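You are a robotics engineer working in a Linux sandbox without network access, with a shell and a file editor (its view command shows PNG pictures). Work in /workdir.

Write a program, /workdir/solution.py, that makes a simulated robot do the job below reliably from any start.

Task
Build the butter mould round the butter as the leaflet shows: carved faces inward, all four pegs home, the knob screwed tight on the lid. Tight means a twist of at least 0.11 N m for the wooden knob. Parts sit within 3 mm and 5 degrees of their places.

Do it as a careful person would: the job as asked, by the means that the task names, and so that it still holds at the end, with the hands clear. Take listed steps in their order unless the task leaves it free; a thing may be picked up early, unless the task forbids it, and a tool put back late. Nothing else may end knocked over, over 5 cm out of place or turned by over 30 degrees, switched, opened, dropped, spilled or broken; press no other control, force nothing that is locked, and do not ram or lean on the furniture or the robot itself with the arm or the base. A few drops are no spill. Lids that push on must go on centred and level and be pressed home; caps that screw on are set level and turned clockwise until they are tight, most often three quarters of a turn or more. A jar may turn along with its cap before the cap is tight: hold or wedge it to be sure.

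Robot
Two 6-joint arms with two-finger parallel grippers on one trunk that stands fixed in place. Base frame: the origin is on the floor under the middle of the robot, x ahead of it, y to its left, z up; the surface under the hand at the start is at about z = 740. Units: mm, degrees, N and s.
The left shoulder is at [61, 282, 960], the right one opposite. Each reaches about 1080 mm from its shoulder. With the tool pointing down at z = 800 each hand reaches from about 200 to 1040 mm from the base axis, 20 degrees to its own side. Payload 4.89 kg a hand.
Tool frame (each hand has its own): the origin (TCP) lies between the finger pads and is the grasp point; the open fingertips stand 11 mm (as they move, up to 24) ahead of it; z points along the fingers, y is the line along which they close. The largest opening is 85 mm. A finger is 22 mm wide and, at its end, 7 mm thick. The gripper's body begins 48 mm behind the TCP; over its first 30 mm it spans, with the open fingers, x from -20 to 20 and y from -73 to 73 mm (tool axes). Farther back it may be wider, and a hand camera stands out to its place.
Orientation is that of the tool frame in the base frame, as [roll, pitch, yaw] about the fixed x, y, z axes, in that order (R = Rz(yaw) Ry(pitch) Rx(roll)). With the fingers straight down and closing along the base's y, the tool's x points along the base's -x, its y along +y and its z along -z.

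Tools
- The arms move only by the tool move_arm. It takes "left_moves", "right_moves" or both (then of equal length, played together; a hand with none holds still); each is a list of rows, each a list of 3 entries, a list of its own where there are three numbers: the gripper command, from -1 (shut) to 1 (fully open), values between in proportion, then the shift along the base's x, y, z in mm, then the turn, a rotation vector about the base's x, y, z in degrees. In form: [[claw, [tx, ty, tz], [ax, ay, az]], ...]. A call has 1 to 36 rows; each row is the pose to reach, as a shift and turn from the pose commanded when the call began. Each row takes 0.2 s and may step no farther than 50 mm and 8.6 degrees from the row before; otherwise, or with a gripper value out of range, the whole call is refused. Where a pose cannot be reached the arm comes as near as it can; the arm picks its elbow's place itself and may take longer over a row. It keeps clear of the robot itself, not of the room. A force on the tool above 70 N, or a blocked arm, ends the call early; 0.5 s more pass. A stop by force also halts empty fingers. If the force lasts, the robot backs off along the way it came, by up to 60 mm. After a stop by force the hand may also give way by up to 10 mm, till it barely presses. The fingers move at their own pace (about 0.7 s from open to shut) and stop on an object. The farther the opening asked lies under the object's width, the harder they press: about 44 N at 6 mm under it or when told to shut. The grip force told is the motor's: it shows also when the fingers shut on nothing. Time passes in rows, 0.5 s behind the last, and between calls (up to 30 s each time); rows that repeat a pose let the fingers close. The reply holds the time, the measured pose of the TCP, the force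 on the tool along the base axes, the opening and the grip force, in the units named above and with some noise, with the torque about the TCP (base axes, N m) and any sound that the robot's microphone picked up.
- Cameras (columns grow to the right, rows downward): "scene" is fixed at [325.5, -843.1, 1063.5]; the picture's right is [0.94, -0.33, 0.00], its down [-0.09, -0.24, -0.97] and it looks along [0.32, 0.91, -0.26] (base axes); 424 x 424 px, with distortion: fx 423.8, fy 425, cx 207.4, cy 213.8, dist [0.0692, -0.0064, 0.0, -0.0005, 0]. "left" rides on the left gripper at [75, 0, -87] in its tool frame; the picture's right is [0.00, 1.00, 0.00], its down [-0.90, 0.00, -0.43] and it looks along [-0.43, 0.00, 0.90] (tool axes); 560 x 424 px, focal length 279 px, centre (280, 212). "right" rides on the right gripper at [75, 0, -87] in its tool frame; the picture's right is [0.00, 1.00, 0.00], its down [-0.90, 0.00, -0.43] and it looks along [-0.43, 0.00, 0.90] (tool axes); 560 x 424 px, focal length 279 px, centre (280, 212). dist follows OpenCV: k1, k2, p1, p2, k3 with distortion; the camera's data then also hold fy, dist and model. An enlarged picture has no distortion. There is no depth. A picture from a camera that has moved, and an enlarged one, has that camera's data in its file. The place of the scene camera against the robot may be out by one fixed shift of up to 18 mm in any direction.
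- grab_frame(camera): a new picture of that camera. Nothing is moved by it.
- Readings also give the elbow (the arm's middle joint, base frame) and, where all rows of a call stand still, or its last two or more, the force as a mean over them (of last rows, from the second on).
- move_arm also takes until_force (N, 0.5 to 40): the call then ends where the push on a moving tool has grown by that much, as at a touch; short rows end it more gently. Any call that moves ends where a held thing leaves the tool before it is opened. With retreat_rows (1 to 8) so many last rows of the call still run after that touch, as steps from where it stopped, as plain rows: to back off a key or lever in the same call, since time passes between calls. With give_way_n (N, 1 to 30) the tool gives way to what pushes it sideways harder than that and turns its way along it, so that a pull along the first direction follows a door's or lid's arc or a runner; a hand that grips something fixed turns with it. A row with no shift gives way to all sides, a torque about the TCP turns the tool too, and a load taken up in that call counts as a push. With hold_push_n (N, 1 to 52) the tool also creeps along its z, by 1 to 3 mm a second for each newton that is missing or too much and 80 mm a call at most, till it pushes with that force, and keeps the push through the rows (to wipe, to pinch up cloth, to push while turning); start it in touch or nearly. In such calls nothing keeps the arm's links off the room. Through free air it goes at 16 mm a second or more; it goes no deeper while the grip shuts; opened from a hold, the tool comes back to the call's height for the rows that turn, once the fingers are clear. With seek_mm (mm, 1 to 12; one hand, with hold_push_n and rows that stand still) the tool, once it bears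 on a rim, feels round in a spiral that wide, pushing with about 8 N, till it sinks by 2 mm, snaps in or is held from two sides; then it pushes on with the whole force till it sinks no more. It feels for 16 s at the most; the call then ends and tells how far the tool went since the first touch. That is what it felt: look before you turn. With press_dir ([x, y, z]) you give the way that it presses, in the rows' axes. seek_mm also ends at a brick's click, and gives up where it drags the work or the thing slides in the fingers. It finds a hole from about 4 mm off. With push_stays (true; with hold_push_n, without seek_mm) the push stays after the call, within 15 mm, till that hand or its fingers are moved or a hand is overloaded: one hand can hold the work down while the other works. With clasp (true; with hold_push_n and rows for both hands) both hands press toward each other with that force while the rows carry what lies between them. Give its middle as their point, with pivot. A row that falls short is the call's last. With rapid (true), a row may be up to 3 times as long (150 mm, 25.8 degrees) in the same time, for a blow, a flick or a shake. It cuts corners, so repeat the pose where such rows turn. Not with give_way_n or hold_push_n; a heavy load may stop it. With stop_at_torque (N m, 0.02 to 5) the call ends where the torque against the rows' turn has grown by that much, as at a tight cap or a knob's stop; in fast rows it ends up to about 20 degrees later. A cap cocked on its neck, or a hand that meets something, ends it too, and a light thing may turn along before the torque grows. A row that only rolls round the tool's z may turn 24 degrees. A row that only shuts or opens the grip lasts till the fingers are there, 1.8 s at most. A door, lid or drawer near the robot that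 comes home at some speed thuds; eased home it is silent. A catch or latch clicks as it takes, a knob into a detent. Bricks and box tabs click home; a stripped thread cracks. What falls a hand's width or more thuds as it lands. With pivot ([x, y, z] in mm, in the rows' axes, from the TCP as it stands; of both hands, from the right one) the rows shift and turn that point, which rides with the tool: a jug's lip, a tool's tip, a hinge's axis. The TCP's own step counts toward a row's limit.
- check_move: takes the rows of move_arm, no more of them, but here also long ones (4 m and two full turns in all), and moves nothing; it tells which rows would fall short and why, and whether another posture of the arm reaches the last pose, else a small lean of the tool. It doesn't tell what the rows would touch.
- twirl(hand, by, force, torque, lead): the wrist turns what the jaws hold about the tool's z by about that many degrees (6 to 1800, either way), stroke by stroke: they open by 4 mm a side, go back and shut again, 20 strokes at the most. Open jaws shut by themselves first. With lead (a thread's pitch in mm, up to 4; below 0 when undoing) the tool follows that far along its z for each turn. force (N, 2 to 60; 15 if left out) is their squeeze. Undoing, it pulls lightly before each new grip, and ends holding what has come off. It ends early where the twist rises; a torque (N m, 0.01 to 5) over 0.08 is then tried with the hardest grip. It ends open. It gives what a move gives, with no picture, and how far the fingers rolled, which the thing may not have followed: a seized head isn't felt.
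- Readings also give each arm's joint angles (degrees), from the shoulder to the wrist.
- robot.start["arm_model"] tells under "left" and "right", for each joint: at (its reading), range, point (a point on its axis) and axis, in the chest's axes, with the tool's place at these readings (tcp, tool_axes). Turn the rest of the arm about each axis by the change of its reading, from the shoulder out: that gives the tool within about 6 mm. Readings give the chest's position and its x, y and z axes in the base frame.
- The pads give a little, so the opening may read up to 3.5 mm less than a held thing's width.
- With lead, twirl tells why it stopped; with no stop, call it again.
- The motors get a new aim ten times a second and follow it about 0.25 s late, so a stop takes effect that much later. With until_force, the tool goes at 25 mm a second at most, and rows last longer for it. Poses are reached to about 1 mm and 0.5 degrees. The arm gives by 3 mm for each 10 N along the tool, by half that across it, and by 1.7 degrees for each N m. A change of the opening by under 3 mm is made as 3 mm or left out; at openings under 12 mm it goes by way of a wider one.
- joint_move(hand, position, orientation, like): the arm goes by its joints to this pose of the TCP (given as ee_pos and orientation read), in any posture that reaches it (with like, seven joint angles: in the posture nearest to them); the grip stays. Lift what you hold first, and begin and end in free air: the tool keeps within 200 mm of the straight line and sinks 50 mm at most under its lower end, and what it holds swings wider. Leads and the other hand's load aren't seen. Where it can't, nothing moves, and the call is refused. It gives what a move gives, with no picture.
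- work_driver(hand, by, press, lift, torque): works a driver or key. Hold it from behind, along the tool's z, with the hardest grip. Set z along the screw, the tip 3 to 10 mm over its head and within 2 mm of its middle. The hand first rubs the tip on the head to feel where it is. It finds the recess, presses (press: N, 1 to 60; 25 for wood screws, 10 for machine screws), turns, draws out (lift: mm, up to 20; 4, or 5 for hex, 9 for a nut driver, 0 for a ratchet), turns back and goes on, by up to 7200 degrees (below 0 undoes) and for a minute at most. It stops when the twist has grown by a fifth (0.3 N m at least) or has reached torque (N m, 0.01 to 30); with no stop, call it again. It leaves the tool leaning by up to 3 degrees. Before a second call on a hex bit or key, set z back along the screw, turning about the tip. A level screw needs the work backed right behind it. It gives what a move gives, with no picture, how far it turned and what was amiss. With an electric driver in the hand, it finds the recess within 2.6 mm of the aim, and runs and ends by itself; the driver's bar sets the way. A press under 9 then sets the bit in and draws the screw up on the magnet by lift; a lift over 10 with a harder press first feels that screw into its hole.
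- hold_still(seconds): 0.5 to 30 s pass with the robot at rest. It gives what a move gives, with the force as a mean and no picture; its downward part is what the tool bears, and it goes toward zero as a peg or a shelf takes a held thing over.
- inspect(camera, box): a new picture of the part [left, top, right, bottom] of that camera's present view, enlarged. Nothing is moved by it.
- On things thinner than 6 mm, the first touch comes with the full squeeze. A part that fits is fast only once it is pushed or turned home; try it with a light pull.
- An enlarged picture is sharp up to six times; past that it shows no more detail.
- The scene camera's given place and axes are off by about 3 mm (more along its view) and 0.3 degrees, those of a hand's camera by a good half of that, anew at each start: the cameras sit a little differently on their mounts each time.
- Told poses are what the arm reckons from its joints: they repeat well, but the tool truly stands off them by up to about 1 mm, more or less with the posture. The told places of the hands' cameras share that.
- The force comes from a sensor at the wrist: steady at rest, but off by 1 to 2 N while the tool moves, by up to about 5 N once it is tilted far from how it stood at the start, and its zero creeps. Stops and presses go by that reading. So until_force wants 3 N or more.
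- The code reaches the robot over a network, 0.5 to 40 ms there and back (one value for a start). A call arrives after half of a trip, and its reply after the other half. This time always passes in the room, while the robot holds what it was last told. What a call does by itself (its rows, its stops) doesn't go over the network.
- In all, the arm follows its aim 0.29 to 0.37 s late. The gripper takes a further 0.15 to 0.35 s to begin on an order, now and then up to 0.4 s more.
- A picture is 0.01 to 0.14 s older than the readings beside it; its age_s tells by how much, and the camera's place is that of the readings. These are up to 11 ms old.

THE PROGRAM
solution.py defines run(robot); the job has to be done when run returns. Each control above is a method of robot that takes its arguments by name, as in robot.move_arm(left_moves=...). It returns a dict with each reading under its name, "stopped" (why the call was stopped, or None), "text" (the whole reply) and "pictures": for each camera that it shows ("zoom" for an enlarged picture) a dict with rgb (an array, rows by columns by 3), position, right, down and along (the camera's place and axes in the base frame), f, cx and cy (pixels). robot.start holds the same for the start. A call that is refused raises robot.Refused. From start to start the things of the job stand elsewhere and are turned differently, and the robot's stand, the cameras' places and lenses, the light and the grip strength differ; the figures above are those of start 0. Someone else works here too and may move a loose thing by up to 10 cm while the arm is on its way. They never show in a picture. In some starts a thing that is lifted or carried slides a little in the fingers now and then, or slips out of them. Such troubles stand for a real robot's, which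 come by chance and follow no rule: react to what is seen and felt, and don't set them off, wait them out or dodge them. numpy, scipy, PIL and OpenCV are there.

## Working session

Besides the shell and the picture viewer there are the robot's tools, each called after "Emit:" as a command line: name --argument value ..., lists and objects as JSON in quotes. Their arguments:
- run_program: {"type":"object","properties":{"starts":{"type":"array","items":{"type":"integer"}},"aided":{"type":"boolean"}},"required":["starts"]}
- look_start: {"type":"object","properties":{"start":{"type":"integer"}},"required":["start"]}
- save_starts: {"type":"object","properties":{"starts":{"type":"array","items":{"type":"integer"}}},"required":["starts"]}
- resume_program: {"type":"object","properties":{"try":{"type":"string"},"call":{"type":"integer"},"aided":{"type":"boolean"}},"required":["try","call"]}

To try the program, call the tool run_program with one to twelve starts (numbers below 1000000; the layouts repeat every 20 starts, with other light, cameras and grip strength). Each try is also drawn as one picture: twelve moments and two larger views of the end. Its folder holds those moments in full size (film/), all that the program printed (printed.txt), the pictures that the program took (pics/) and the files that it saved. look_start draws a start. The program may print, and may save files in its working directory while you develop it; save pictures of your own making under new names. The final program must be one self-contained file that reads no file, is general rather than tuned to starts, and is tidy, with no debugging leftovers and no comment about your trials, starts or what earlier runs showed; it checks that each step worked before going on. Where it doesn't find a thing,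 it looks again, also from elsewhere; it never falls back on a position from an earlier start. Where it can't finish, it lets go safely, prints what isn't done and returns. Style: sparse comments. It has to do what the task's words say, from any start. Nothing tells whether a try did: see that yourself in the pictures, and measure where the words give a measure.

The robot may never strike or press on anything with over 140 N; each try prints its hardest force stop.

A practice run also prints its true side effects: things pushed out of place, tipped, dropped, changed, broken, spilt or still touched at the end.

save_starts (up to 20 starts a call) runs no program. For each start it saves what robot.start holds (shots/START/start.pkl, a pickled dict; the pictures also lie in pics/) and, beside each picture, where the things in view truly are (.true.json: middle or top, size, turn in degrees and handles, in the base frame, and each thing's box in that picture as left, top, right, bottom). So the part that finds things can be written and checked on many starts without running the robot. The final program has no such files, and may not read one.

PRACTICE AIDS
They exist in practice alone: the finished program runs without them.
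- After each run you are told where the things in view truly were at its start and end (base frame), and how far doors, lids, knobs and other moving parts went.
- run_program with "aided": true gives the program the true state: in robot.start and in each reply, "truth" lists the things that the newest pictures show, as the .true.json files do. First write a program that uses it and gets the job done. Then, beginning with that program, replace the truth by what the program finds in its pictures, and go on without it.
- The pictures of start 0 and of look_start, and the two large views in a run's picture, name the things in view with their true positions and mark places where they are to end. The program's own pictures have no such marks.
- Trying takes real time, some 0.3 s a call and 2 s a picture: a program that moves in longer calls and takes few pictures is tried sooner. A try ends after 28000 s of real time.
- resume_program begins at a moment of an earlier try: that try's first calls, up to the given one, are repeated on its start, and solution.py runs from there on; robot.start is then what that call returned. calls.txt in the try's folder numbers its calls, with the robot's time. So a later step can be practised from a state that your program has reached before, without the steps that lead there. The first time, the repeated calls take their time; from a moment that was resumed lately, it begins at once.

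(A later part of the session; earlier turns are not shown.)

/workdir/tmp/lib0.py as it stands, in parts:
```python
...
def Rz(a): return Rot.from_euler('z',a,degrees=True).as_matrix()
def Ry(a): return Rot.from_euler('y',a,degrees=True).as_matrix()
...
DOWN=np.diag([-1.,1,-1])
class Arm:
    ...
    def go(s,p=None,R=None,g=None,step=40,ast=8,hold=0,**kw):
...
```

Emit:
run_program --starts '[1]'

```text
start 1: the program ran to its end; ended at 4 s after 12 calls; force stops 0; side effects: none; picture: runs/003_start1/film.png
truly, at the start (base frame, mm): marble bed middle [517.0, 21.0, 756.0], turned -31.0 degrees; end board middle [442.0, -235.0, 785.0], turned -26.0 degrees; carved side middle [622.0, 318.0, 785.0], turned -103.0 degrees; end board middle [493.0, -259.0, 785.0], turned -26.0 degrees; carved side middle [676.0, 305.0, 785.0], turned -103.0 degrees; locking peg middle [669.0, -195.0, 785.0], turned -98.0 degrees; locking peg middle [663.0, -243.0, 785.0], turned -98.0 degrees; locking peg middle [657.0, -290.0, 785.0], turned -98.0 degrees; locking peg middle [650.0, -338.0, 785.0], turned -98.0 degrees; cold butter middle [440.0, 276.0, 771.0], turned -107.0 degrees; mould lid middle [523.0, -446.0, 757.0], turned 9.0 degrees; wooden knob middle [745.0, -230.0, 759.0], turned 72.0 degrees; peg block middle [660.0, -266.0, 760.0], turned -98.0 degrees; short draining stand middle [467.0, -247.0, 750.0], turned -116.0 degrees; long draining stand middle [649.0, 311.0, 750.0], turned -103.0 degrees; leaflet middle [855.0, 113.0, 873.0], turned -95.0 degrees
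truly, at the end (base frame, mm): marble bed middle [517.0, 21.0, 756.0], turned -31.0 degrees; end board middle [442.0, -235.0, 785.0], turned -26.0 degrees; carved side middle [622.0, 318.0, 785.0], turned -103.0 degrees; end board middle [493.0, -259.0, 785.0], turned -26.0 degrees; carved side middle [676.0, 305.0, 785.0], turned -103.0 degrees; locking peg middle [669.0, -195.0, 785.0], turned -98.0 degrees; locking peg middle [663.0, -243.0, 785.0], turned -98.0 degrees; locking peg middle [657.0, -290.0, 785.0], turned -98.0 degrees; locking peg middle [650.0, -338.0, 785.0], turned -98.0 degrees; cold butter middle [440.0, 276.0, 771.0], turned -107.0 degrees; mould lid middle [523.0, -446.0, 757.0], turned 9.0 degrees; wooden knob middle [745.0, -230.0, 759.0], turned 72.0 degrees; leaflet middle [855.0, 113.0, 873.0], turned -95.0 degrees; short draining stand middle [467.0, -247.0, 750.0], turned -116.0 degrees; long draining stand middle [649.0, 311.0, 750.0], turned -103.0 degrees; peg block middle [660.0, -266.0, 760.0], turned -98.0 degrees
[378.38785489 215.92512602]
p00 3.72 times; it has an f, cx and cy of its own (424, 560, 3)
[271.92633082 212.07050073]
p01 3.72 times; it has an f, cx and cy of its own (424, 560, 3)
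[158.29858068 207.95640972]
p02 3.72 times; it has an f, cx and cy of its own (424, 560, 3)
[383.94914933 142.51286933]
p10 3.72 times; it has an f, cx and cy of its own (424, 560, 3)
[275.05246833 136.1141729 ]
p11 3.72 times; it has an f, cx and cy of its own (424, 560, 3)
[158.63897499 129.27379359]
p12 3.72 times; it has an f, cx and cy of its own (424, 560, 3)
[389.78186742  65.51766579]
p20 3.72 times; it has an f, cx and cy of its own (424, 560, 3)
[278.33639824  56.32393447]
p21 3.73 times; it has an f, cx and cy of its own (424, 560, 3)
[158.99715924  46.47900396]
p22 3.73 times; it has an f, cx and cy of its own (424, 560, 3)
```

```bash
cd /workdir/runs/003_start1; python3 -c "
import cv2,numpy as np
m=np.vstack([np.hstack([cv2.imread(f'p{i}{j}.png') for j in range(3)]) for i in range(3)])
cv2.imwrite('/workdir/tmp/leaf.png',m)"
```

```text
(no output)
```

View /workdir/tmp/leaf.png

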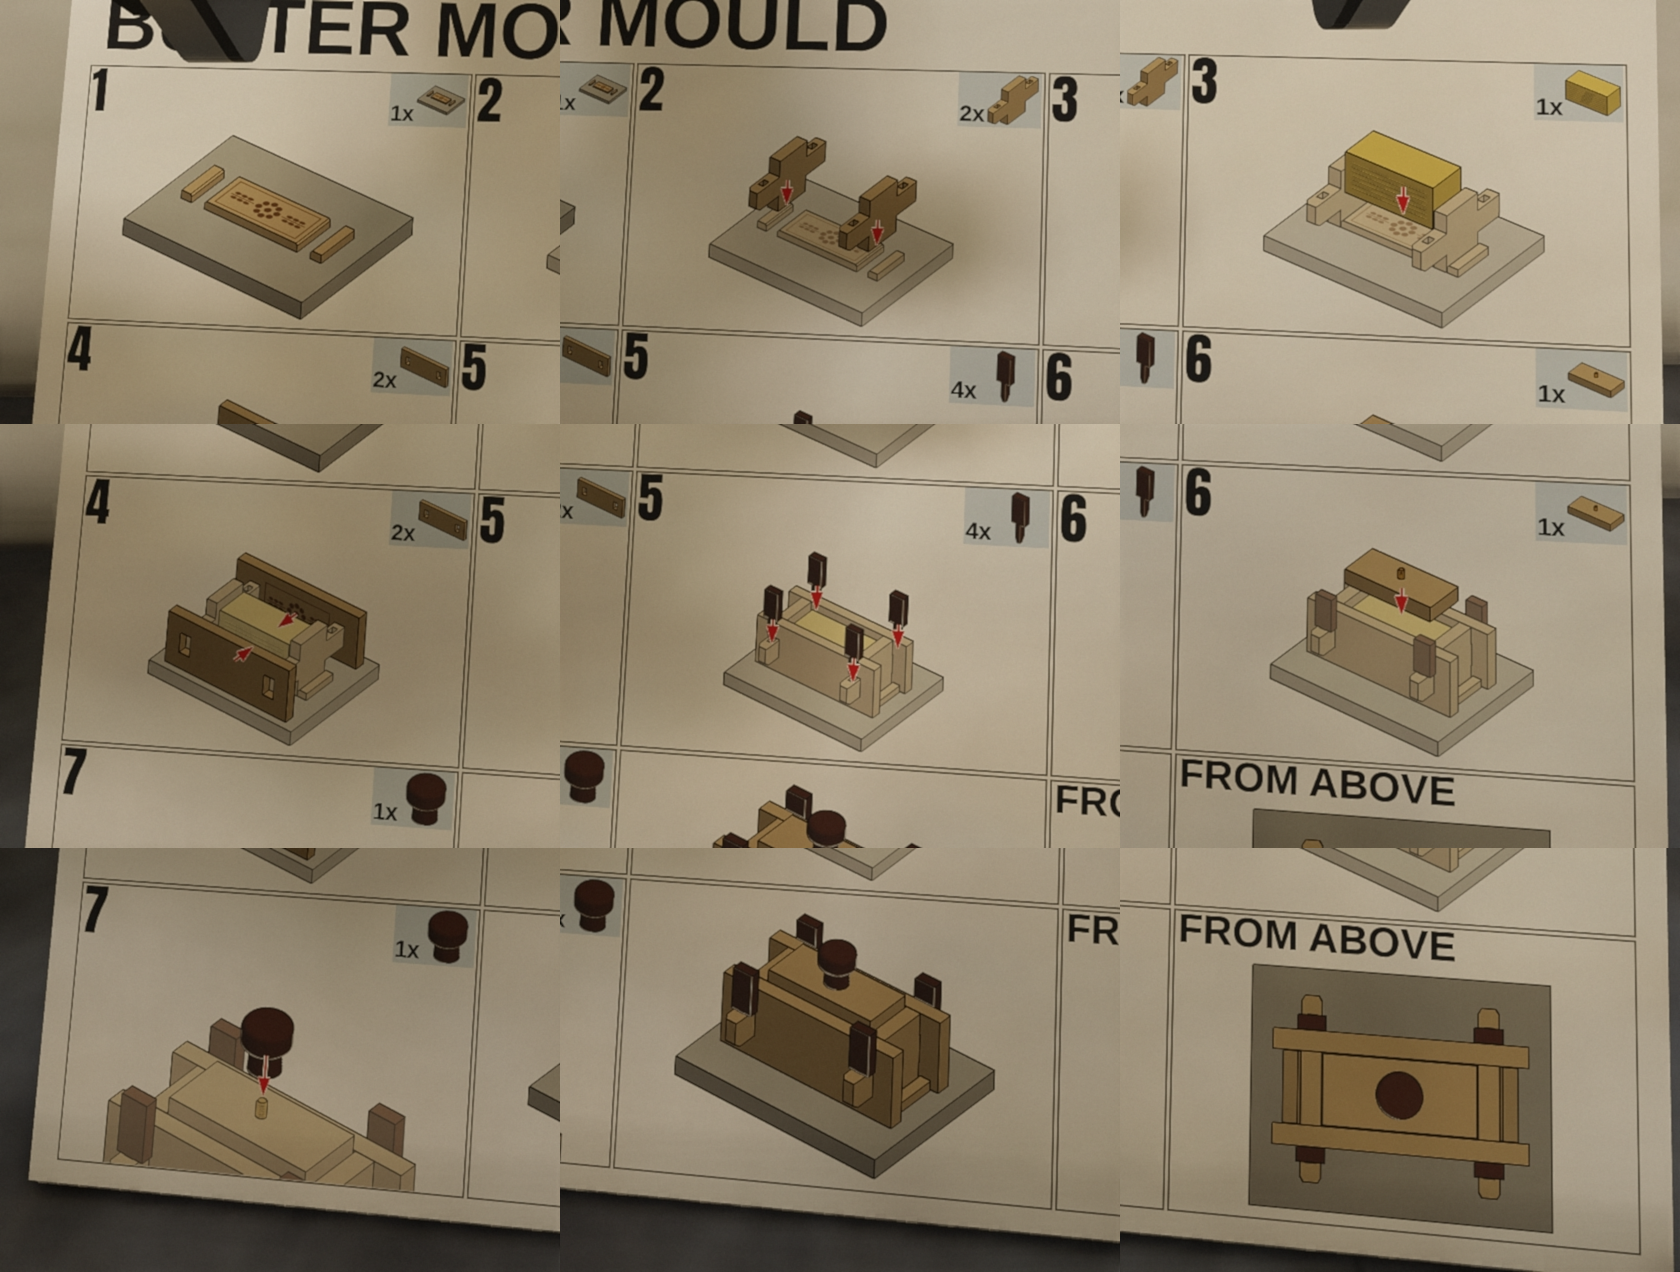

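```bash
cd /workdir; head -c 1500 runs/002_start1/printed.txt; cat >> tmp/lib0.py <<'E'
def proj(pic,P):
    d=np.array(P,float)-pic['position'];z=d@pic['along']
    return np.array([pic['cx']+pic['f']*(d@pic['right'])/z,pic['cy']+pic['f']*(d@pic['down'])/z])
def zoom(robot,cam,name,box):
    r=robot.inspect(camera=cam,box=[int(b) for b in box]);p=r['pictures']['zoom']
    cv2.imwrite(name+'.png',p['rgb'][...,::-1]);pickle.dump(p,open(name+'.pkl','wb'));return r
def snap(robot,cam,name):
    r=robot.grab_frame(camera=cam);p=r['pictures'][cam]
    cv2.imwrite(name+'.png',p['rgb'][...,::-1]);pickle.dump(p,open(name+'.pkl','wb'));return r
CAM=np.array([75,0,-87.]);CA=np.array([-0.43,0,0.903])
def view(A,T,yaw,tilt,dist):
    # camera looks at T, its axis leaning by tilt from straight down, toward heading yaw
    R=Rz(yaw)@Ry(25.5-tilt)@DOWN
    p=np.array(T,float)-R@(CAM+CA*dist)
    return A.go(p,R,hold=2)
E
cat tmp/lib0.py > solution.py; cat >> solution.py <<'E'
def run(robot):
    L=Arm(robot,'left');R=Arm(robot,'right')
    def shot(A,name,T,yaw,tilt,dist,w=140):
        A.go([A.p[0],A.p[1],max(A.p[2],980)])
        r=view(A,T,yaw,tilt,dist);print(name,r['stopped'],r[A.h+'_ee_pos'])
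        snap(robot,A.h,name)
        zoom(robot,A.h,name+'z',[280-w,212-w*.757,280+w,212+w*.757])
    shot(R,'end_a',[467,-247,790],-26,0,250,110)
    shot(R,'end_b',[467,-247,790],-26,50,280,100)
    shot(R,'end_c',[467,-247,790],64,50,280,100)
    shot(R,'peg_a',[660,-266,800],-8,0,250,130)
    shot(R,'peg_b',[660,-266,800],-8,45,280,130)
    shot(R,'knob_a',[745,-230,760],-8,0,250,60)
    shot(R,'lid_a',[523,-446,757],9,0,220,110)
    shot(R,'lid_b',[523,-446,757],-81,55,250,100)
    R.go([500,-450,1050],DOWN)
    shot(L,'side_a',[649,311,790],-13,0,260,140)
    shot(L,'side_b',[649,311,790],-13,50,300,120)
    shot(L,'but_a',[440,276,790],-17,0,230,120)
    shot(L,'bed_a',[517,21,765],-31,0,250,170)
    shot(L,'bed_b',[517,21,765],-121,0,230,140)
    shot(L,'bed_c',[517,21,765],-121,55,280,110)
E
```

```text
[{'name': 'marble bed', 'centre': [517.0, 21.0, 756.0], 'size': [230.0, 184.0, 32.0], 'yaw': -31.0, 'tilt': 0, 'foot_top_z': [740.0, 772.0]}, {'name': 'end board', 'centre': [442.0, -235.0, 785.0], 'size': [16.0, 142.0, 75.0], 'yaw': -26.0, 'tilt': 0, 'foot_top_z': [748.0, 823.0]}, {'name': 'carved side', 'centre': [622.0, 318.0, 785.0], 'size': [196.0, 16.0, 75.0], 'yaw': -103.0, 'tilt': 0, 'foot_top_z': [748.0, 823.0]}, {'name': 'end board', 'centre': [493.0, -259.0, 785.0], 'size': [16.0, 142.0, 75.0], 'yaw': -26.0, 'tilt': 0, 'foot_top_z': [748.0, 823.0]}, {'name': 'carved side', 'centre': [676.0, 305.0, 785.0], 'size': [196.0, 16.0, 75.0], 'yaw': -103.0, 'tilt': 0, 'foot_top_z': [748.0, 823.0]}, {'name': 'locking peg', 'centre': [669.0, -195.0, 785.0], 'size': [22.0, 11.0, 77.0], 'yaw': -98.0, 'tilt': 0, 'foot_top_z': [747.0, 824.0]}, {'name': 'locking peg', 'centre': [663.0, -243.0, 785.0], 'size': [22.0, 11.0, 77.0], 'yaw': -98.0, 'tilt': 0, 'foot_top_z':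 [747.0, 824.0]}, {'name': 'locking peg', 'centre': [657.0, -290.0, 785.0], 'size': [22.0, 11.0, 77.0], 'yaw': -98.0, 'tilt': 0, 'foot_top_z': [747.0, 824.0]}, {'name': 'locking peg', 'centre': [650.0, -338.0, 785.0], 'size': [22.0, 11.0, 77.0], 'yaw': -98.0, 'tilt': 0, 'foot_top_z': [747.0, 824.0]}, {'name': 'cold butter', 'centre': [440.0, 276.0, 771.0], 'size': [113.0, 51.0, 55.0], 'yaw': -107.0, 'tilt': 0, 'foot_top_z': [744.0, 799.0]}, {'name': 'mould lid', 'centre': [523.0, -446.0, 757.0], 'size': [118.0, 54.0, 3
```

Emit:
run_program --starts '[1]' --aided true

```text
start 1: the program ran to its end; ended at 56 s after 57 calls; force stops 0; side effects: none; picture: runs/004_start1/film.png
truly, at the start (base frame, mm): marble bed middle [517.0, 21.0, 756.0], turned -31.0 degrees; end board middle [442.0, -235.0, 785.0], turned -26.0 degrees; carved side middle [622.0, 318.0, 785.0], turned -103.0 degrees; end board middle [493.0, -259.0, 785.0], turned -26.0 degrees; carved side middle [676.0, 305.0, 785.0], turned -103.0 degrees; locking peg middle [669.0, -195.0, 785.0], turned -98.0 degrees; locking peg middle [663.0, -243.0, 785.0], turned -98.0 degrees; locking peg middle [657.0, -290.0, 785.0], turned -98.0 degrees; locking peg middle [650.0, -338.0, 785.0], turned -98.0 degrees; cold butter middle [440.0, 276.0, 771.0], turned -107.0 degrees; mould lid middle [523.0, -446.0, 757.0], turned 9.0 degrees; wooden knob middle [745.0, -230.0, 759.0], turned 72.0 degrees; peg block middle [660.0, -266.0, 760.0], turned -98.0 degrees; short draining stand middle [467.0, -247.0, 750.0], turned -116.0 degrees; long draining stand middle [649.0, 311.0, 750.0], turned -103.0 degrees; leaflet middle [855.0, 113.0, 873.0], turned -95.0 degrees
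truly, at the end (base frame, mm): marble bed middle [517.0, 21.0, 756.0], turned -31.0 degrees; end board middle [442.0, -235.0, 785.0], turned -26.0 degrees; carved side middle [622.0, 318.0, 785.0], turned -103.0 degrees; end board middle [493.0, -259.0, 785.0], turned -26.0 degrees; carved side middle [676.0, 305.0, 785.0], turned -103.0 degrees; locking peg middle [669.0, -195.0, 785.0], turned -98.0 degrees; locking peg middle [663.0, -243.0, 785.0], turned -98.0 degrees; locking peg middle [657.0, -290.0, 785.0], turned -98.0 degrees; locking peg middle [650.0, -338.0, 785.0], turned -98.0 degrees; cold butter middle [440.0, 276.0, 771.0], turned -107.0 degrees; mould lid middle [523.0, -446.0, 757.0], turned 9.0 degrees; wooden knob middle [745.0, -230.0, 759.0], turned 72.0 degrees; long draining stand middle [649.0, 311.0, 750.0], turned -103.0 degrees; blue dish middle [440.0, 276.0, 746.0], turned -107.0 degrees; leaflet middle [855.0, 113.0, 873.0], turned -95.0 degrees; short draining stand middle [467.0, -247.0, 750.0], turned -116.0 degrees
end_a None [494.9, -260.7, 929.5]
end_b None [368.2, -198.7, 922.3]
end_c None [419.6, -346.1, 921.8]
peg_a None [690.0, -270.2, 939.1]
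peg_b None [563.1, -252.1, 940.8]
knob_a None [775.0, -234.3, 899.2]
lid_a None [553.2, -441.5, 866.3]
lid_b None [507.9, -350.4, 861.9]
side_a None [678.4, 304.4, 939.3]
side_b None [527.1, 339.3, 935.3]
but_a None [468.5, 267.4, 909.4]
bed_a None [542.5, 5.6, 904.3]
bed_b None [501.1, -4.6, 884.6]
bed_c None [579.3, 125.1, 887.3]
```

```bash
cd /workdir; cat > tmp/mont.py <<'E'
import sys,cv2,numpy as np
out=sys.argv[1];nc=int(sys.argv[2]);fs=sys.argv[3:]
ims=[cv2.resize(cv2.imread(f),(560,424)) for f in fs]
while len(ims)%nc: ims.append(ims[0]*0)
cv2.imwrite(out,np.vstack([np.hstack(ims[i:i+nc]) for i in range(0,len(ims),nc)]))
E
cd runs/004_start1; python3 ../../tmp/mont.py ../../tmp/a.png 3 {end_a,end_b,end_c,peg_a,peg_b,knob_a,lid_a,lid_b,but_a}z.png;  python3 ../../tmp/mont.py ../../tmp/b.png 3 {side_a,side_b,bed_a,bed_b,bed_c}z.png bed_b.png
```

```text
(no output)
```

View /workdir/tmp/a.png

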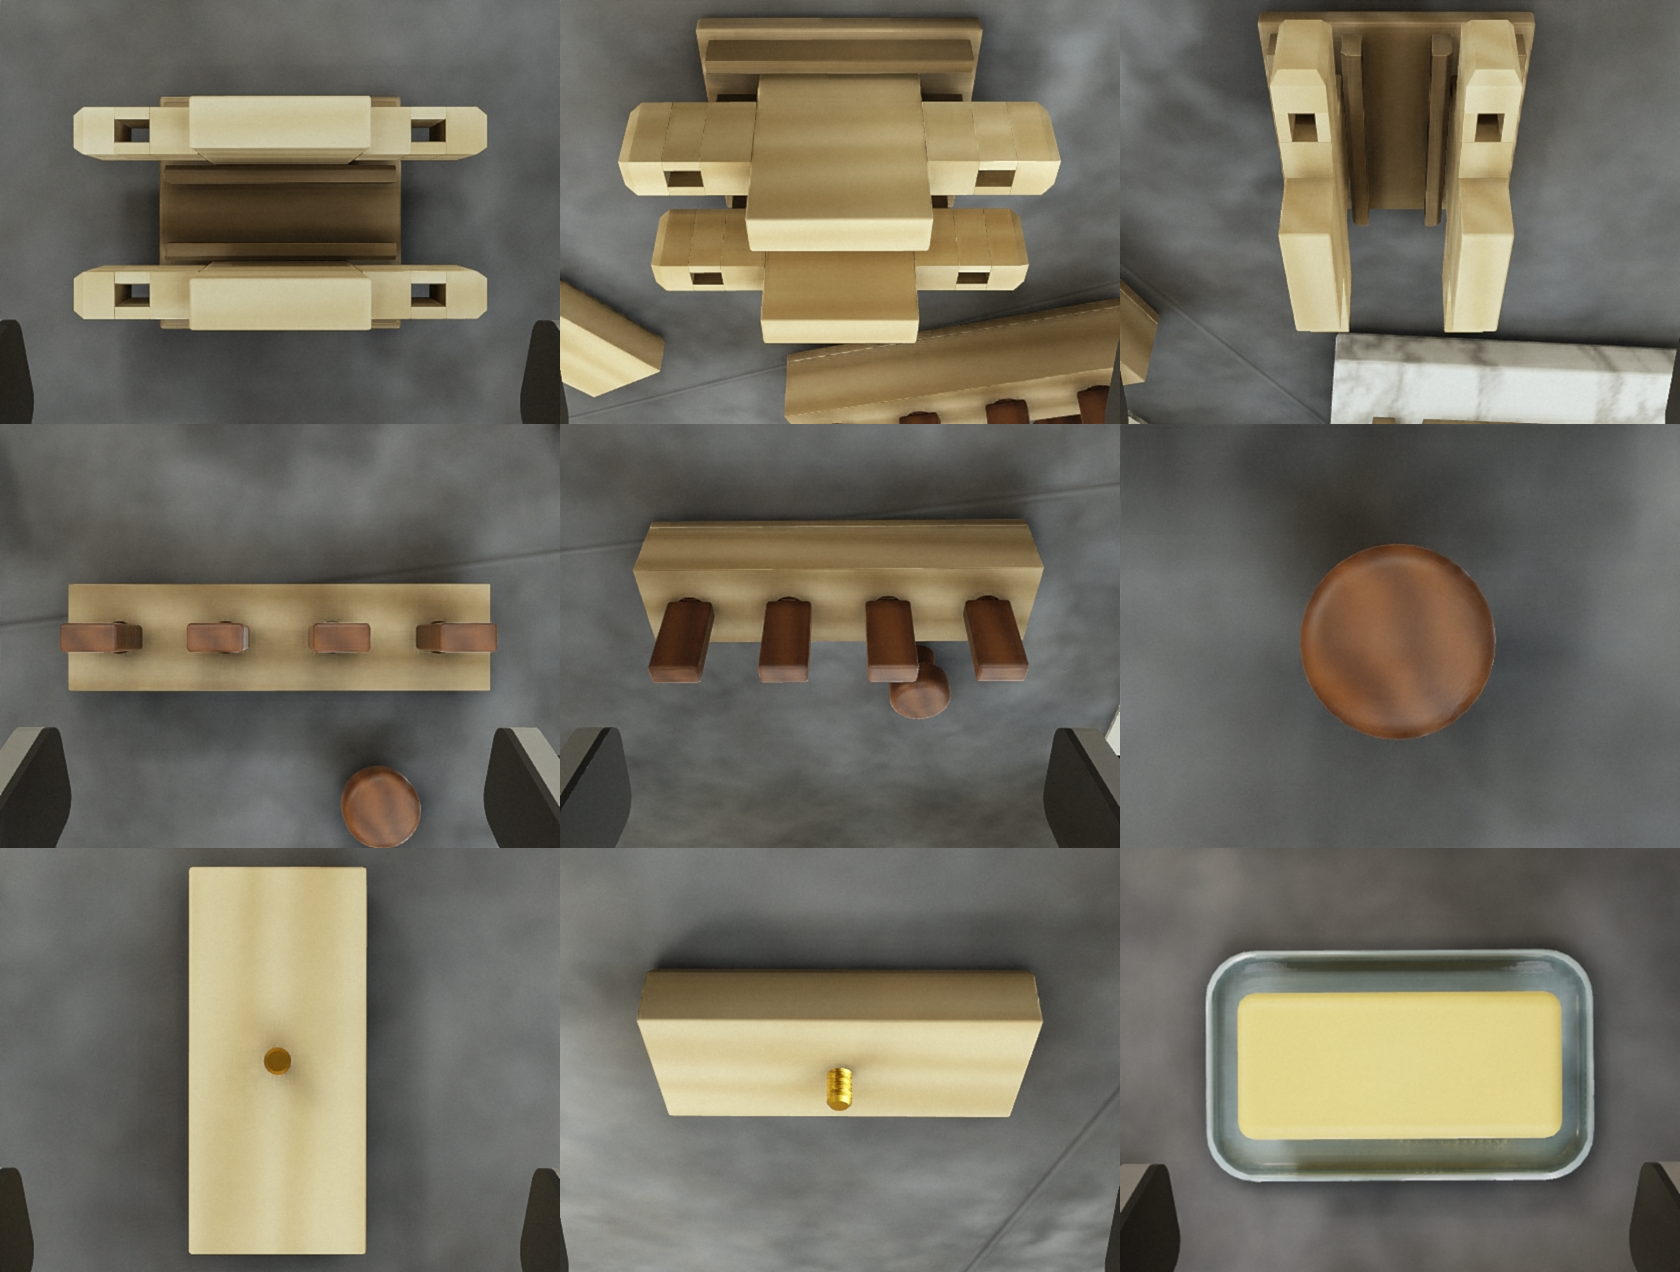

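View /workdir/tmp/b.png

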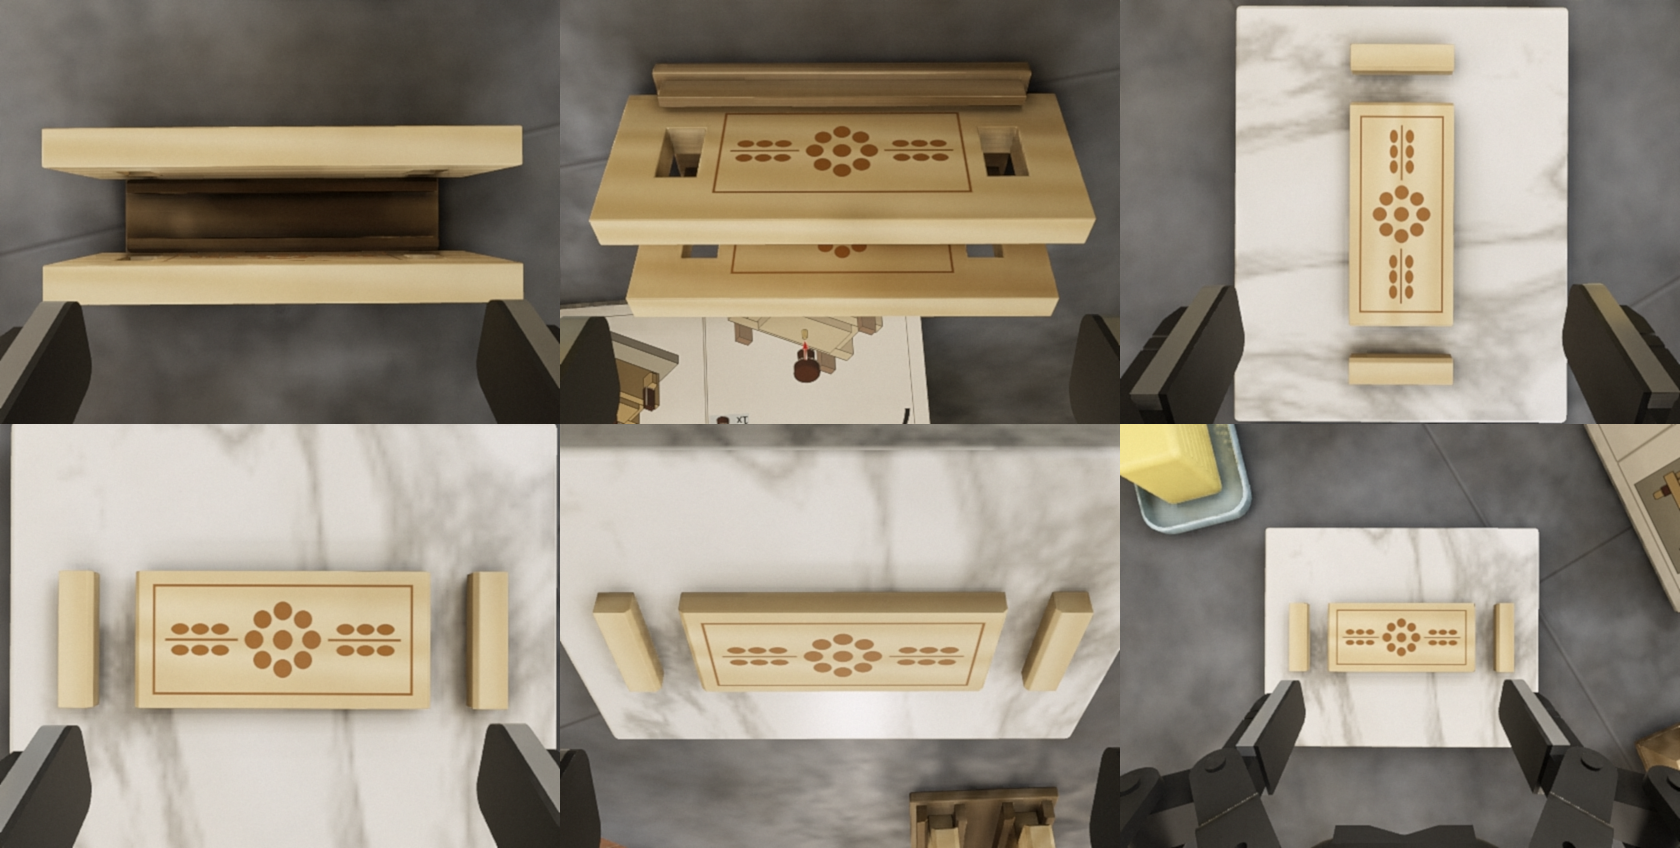

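```bash
cd /workdir; cat > tmp/rect.py <<'E'
import sys,pickle,cv2,numpy as np
sys.path.insert(0,'/workdir/tmp')
from lib0 import *
def rect(pic,O,U,V,ur,vr,s=6,grid=10):
    us=np.arange(ur[0],ur[1],1/s);vs=np.arange(vr[1],vr[0],-1/s)
    P=np.array(O,float)+us[None,:,None]*np.array(U)+vs[:,None,None]*np.array(V)
    d=P-pic['position'];z=d@pic['along']
    x=pic['cx']+pic['f']*(d@pic['right'])/z-.5;y=pic['cy']+pic['f']*(d@pic['down'])/z-.5
    im=cv2.remap(pic['rgb'][...,::-1].copy(),x.astype('f4'),y.astype('f4'),cv2.INTER_CUBIC)
    ov=im.copy()
    if grid:
      for u in range(int(np.ceil(ur[0]/grid)*grid),int(ur[1]),grid):
        c=int(round((u-ur[0])*s));cv2.line(ov,(c,0),(c,im.shape[0]),(255,0,0),1);cv2.putText(im,str(u),(c+2,12),0,.4,(0,0,255),1);cv2.putText(ov,str(u),(c+2,12),0,.4,(0,0,255),1)
      for v in range(int(np.ceil(vr[0]/grid)*grid),int(vr[1]),grid):
        c=int(round((vr[1]-v)*s));cv2.line(ov,(0,c),(im.shape[1],c),(255,0,0),1);cv2.putText(im,str(v),(2,c-2),0,.4,(0,0,255),1);cv2.putText(ov,str(v),(2,c-2),0,.4,(0,0,255),1)
    return cv2.addWeighted(im,.7,ov,.3,0)
def ld(f): return pickle.load(open(f,'rb'))
def vst(ims):
    w=max(i.shape[1] for i in ims)
    return np.vstack([np.pad(i,((0,4),(0,w-i.shape[1]),(0,0))) for i in ims])
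E
cat > tmp/m1.py <<'E'
from rect import *
D='/workdir/runs/004_start1/'
Z=np.array([0,0,1.])
R=Rz(-26);c=np.array([467.3,-247,0])
a=rect(ld(D+'end_bz.pkl'),c+R@[-36,0,748],R@[0,-1,0],Z,(-80,80),(-5,80),7)
b=rect(ld(D+'end_az.pkl'),c+R@[-28,0,748+51],R@[0,-1,0],R@[1,0,0],(-80,80),(-15,15),7)
R=Rz(-13);c=np.array([649,311.5,0])
e=rect(ld(D+'side_bz.pkl'),c+R@[-36,0,748],R@[0,-1,0],Z,(-105,105),(-5,80),7)
cv2.imwrite('a.png',vst([a,b,e]))
R=Rz(-31);c=np.array([517,21,0])
a=rect(ld(D+'bed_bz.pkl'),c+[0,0,768],R@[1,0,0],R@[0,1,0],(-100,100),(-35,35),7)
b=rect(ld(D+'bed_cz.pkl'),c+R@[0,28,760],R@[-1,0,0],Z,(-100,100),(-10,30),7)
R=Rz(9);c=np.array([523,-446,0])
e=rect(ld(D+'lid_bz.pkl'),c+R@[0,27,740],R@[-1,0,0],Z,(-70,70),(-5,30),7)
f=rect(ld(D+'lid_bz.pkl'),c+R@[0,0,740],R@[-1,0,0],Z,(-70,70),(10,40),7)
cv2.imwrite('b.png',vst([a,b,e,f]))
E
cd tmp; python3 m1.py
```

```text
(no output)
```

View /workdir/tmp/a.png

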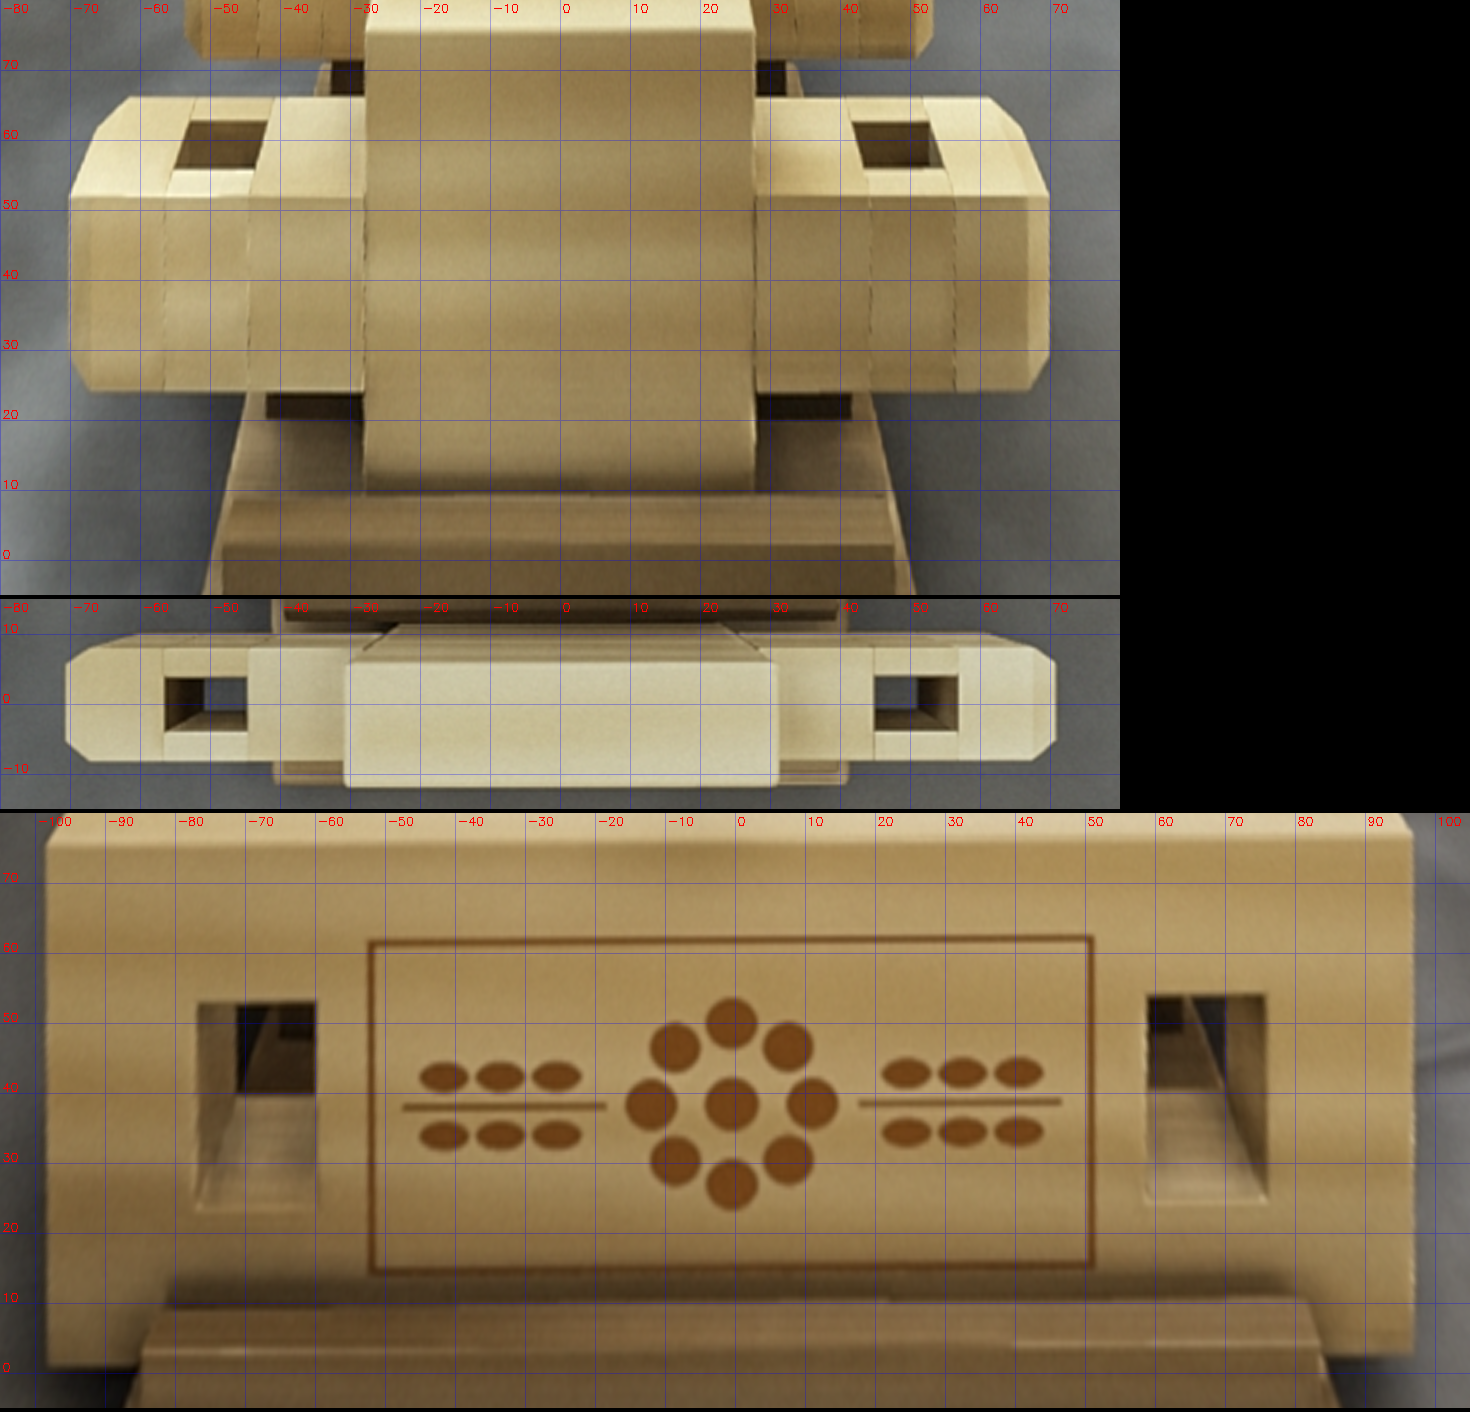

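View /workdir/tmp/b.png

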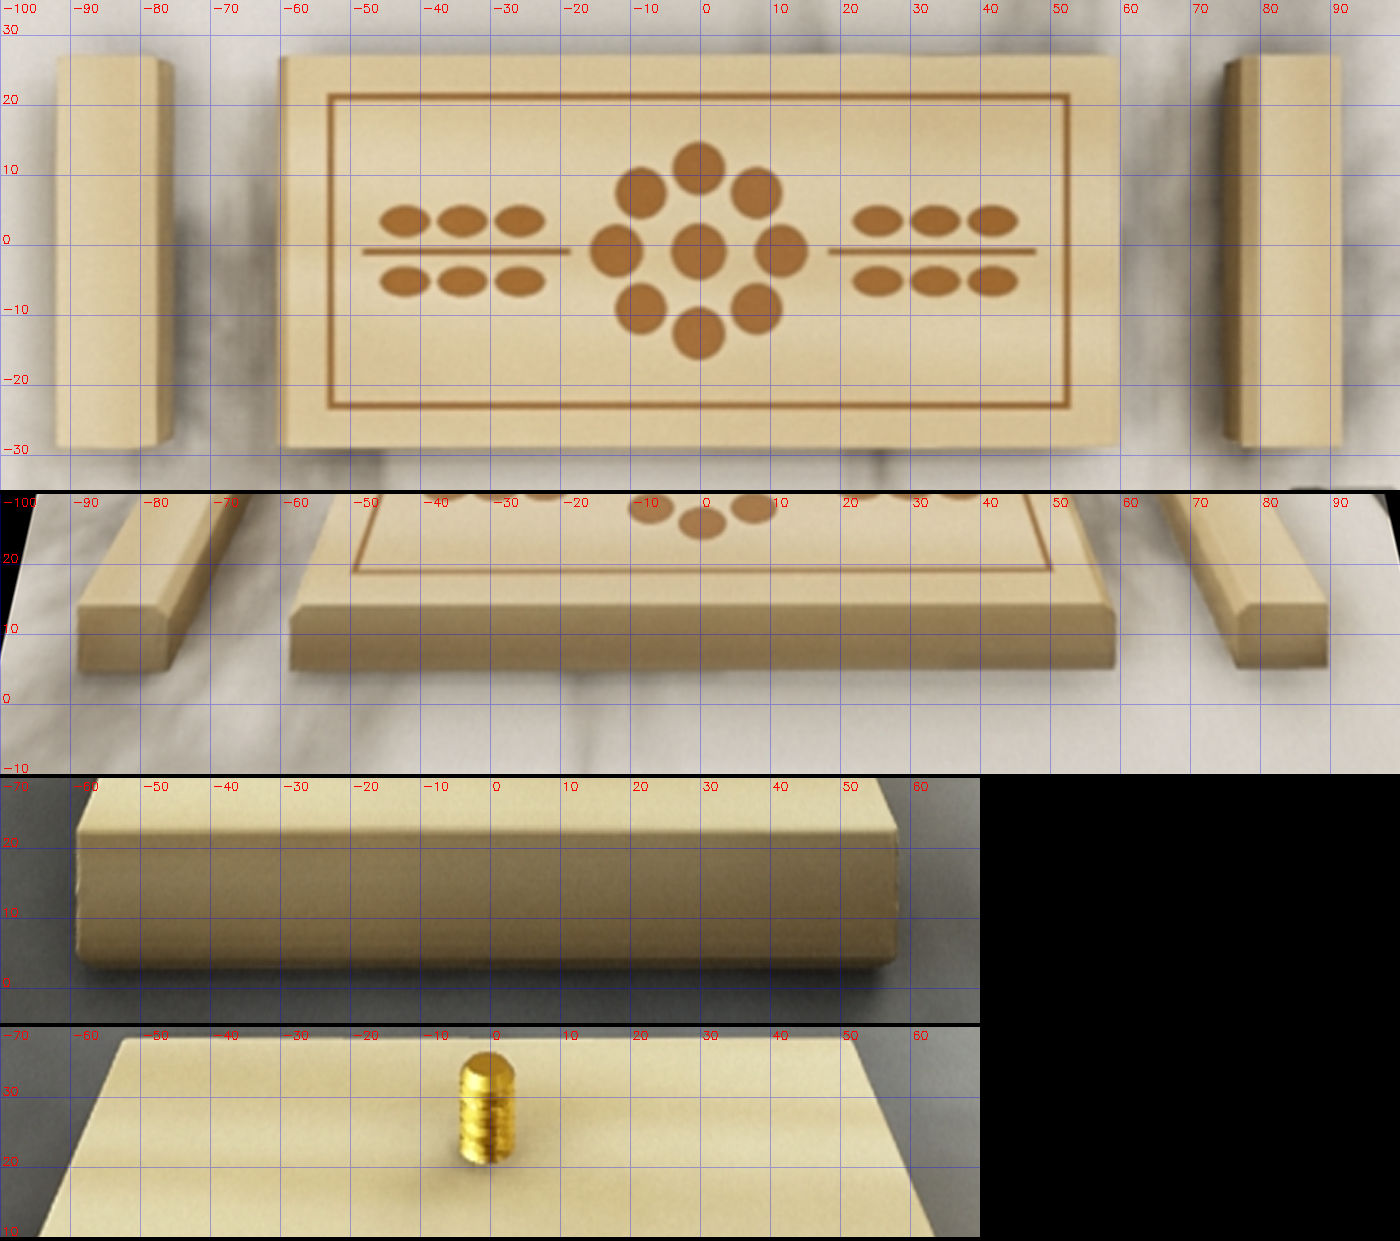

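Emit:
save_starts --starts '[20,21,22,23,24,25,26,27,28,29,30,31,32,33,34,35,36,37,38,39]'

```text
shots/20: start.pkl, pics/000_scene.true.json, pics/000_right.true.json, pics/000_left.true.json
shots/21: start.pkl, pics/000_scene.true.json, pics/000_right.true.json, pics/000_left.true.json
shots/22: start.pkl, pics/000_scene.true.json, pics/000_right.true.json, pics/000_left.true.json
shots/23: start.pkl, pics/000_scene.true.json, pics/000_right.true.json, pics/000_left.true.json
shots/24: start.pkl, pics/000_scene.true.json, pics/000_right.true.json, pics/000_left.true.json
shots/25: start.pkl, pics/000_scene.true.json, pics/000_right.true.json, pics/000_left.true.json
shots/26: start.pkl, pics/000_scene.true.json, pics/000_right.true.json, pics/000_left.true.json
shots/27: start.pkl, pics/000_scene.true.json, pics/000_right.true.json, pics/000_left.true.json
shots/28: start.pkl, pics/000_scene.true.json, pics/000_right.true.json, pics/000_left.true.json
shots/29: start.pkl, pics/000_scene.true.json, pics/000_right.true.json, pics/000_left.true.json
shots/30: start.pkl, pics/000_scene.true.json, pics/000_right.true.json, pics/000_left.true.json
shots/31: start.pkl, pics/000_scene.true.json, pics/000_right.true.json, pics/000_left.true.json
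shots/32: start.pkl, pics/000_scene.true.json, pics/000_right.true.json, pics/000_left.true.json
shots/33: start.pkl, pics/000_scene.true.json, pics/000_right.true.json, pics/000_left.true.json
shots/34: start.pkl, pics/000_scene.true.json, pics/000_right.true.json, pics/000_left.true.json
shots/35: start.pkl, pics/000_scene.true.json, pics/000_right.true.json, pics/000_left.true.json
shots/36: start.pkl, pics/000_scene.true.json, pics/000_right.true.json, pics/000_left.true.json
shots/37: start.pkl, pics/000_scene.true.json, pics/000_right.true.json, pics/000_left.true.json
shots/38: start.pkl, pics/000_scene.true.json, pics/000_right.true.json, pics/000_left.true.json
shots/39: start.pkl, pics/000_scene.true.json, pics/000_right.true.json, pics/000_left.true.json
```

```bash
cd /workdir; cat > tmp/lay.py <<'E'
import json,glob,pickle,numpy as np,cv2
from lib0 import *
ims=[];sizes=set()
for s in range(20):
    th={}
    for ss in (s,s+20):
      for c in ['scene','left','right']:
        for t in json.load(open(f'../shots/{ss}/pics/000_{c}.true.json'))['things']:
            th[(t['name'],tuple(t['centre']))]=t;sizes.add((t['name'],tuple(t['size']),tuple(t['foot_top_z'])))
    im=np.full((300,420,3),255,np.uint8)
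    f=lambda p:(int(210-p[1]/3),int(300-(p[0]-250)/3))
    for t in th.values():
        R=Rz(t['yaw'])[:2,:2];h=np.array(t['size'][:2])/2
        P=np.array([f(np.array(t['centre'][:2])+R@(h*k)) for k in [(1,1),(1,-1),(-1,-1),(-1,1)]])
        cv2.polylines(im,[P],True,(0,0,0) if t['name']!='leaflet' else (0,0,255))
        if t['name']=='carved side':
            c=np.array(t['centre'][:2]);cv2.line(im,f(c),f(c+R@[0,25]),(255,0,0))
    for x in (400,600,800,1000): cv2.putText(im,str(x),(0,f([x,0])[1]),0,.3,(0,0,0))
    cv2.putText(im,f'{s} n={len(th)}',(180,295),0,.5,(0,0,0));cv2.rectangle(im,(0,0),(419,299),(0,200,0))
    ims.append(im)
print(*sorted(sizes),sep='\n')
cv2.imwrite('a.png',np.vstack([np.hstack(ims[r*4:r*4+4]) for r in range(5)]))
E
cd tmp; python3 lay.py
```

```text
('blue dish', (160.0, 95.0, 12.0), (740.0, 752.0))
('carved side', (196.0, 16.0, 75.0), (748.0, 823.0))
('cold butter', (113.0, 51.0, 55.0), (744.0, 799.0))
('end board', (16.0, 142.0, 75.0), (748.0, 823.0))
('leaflet', (420.0, 193.0, 265.0), (740.0, 1005.0))
('locking peg', (22.0, 11.0, 77.0), (747.0, 824.0))
('long draining stand', (170.0, 96.0, 20.0), (740.0, 760.0))
('marble bed', (230.0, 184.0, 32.0), (740.0, 772.0))
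('mould lid', (118.0, 54.0, 34.0), (740.0, 774.0))
('peg block', (190.0, 48.0, 40.0), (740.0, 780.0))
('short draining stand', (100.0, 96.0, 20.0), (740.0, 760.0))
('wooden knob', (36.0, 35.0, 38.0), (740.0, 778.0))
```

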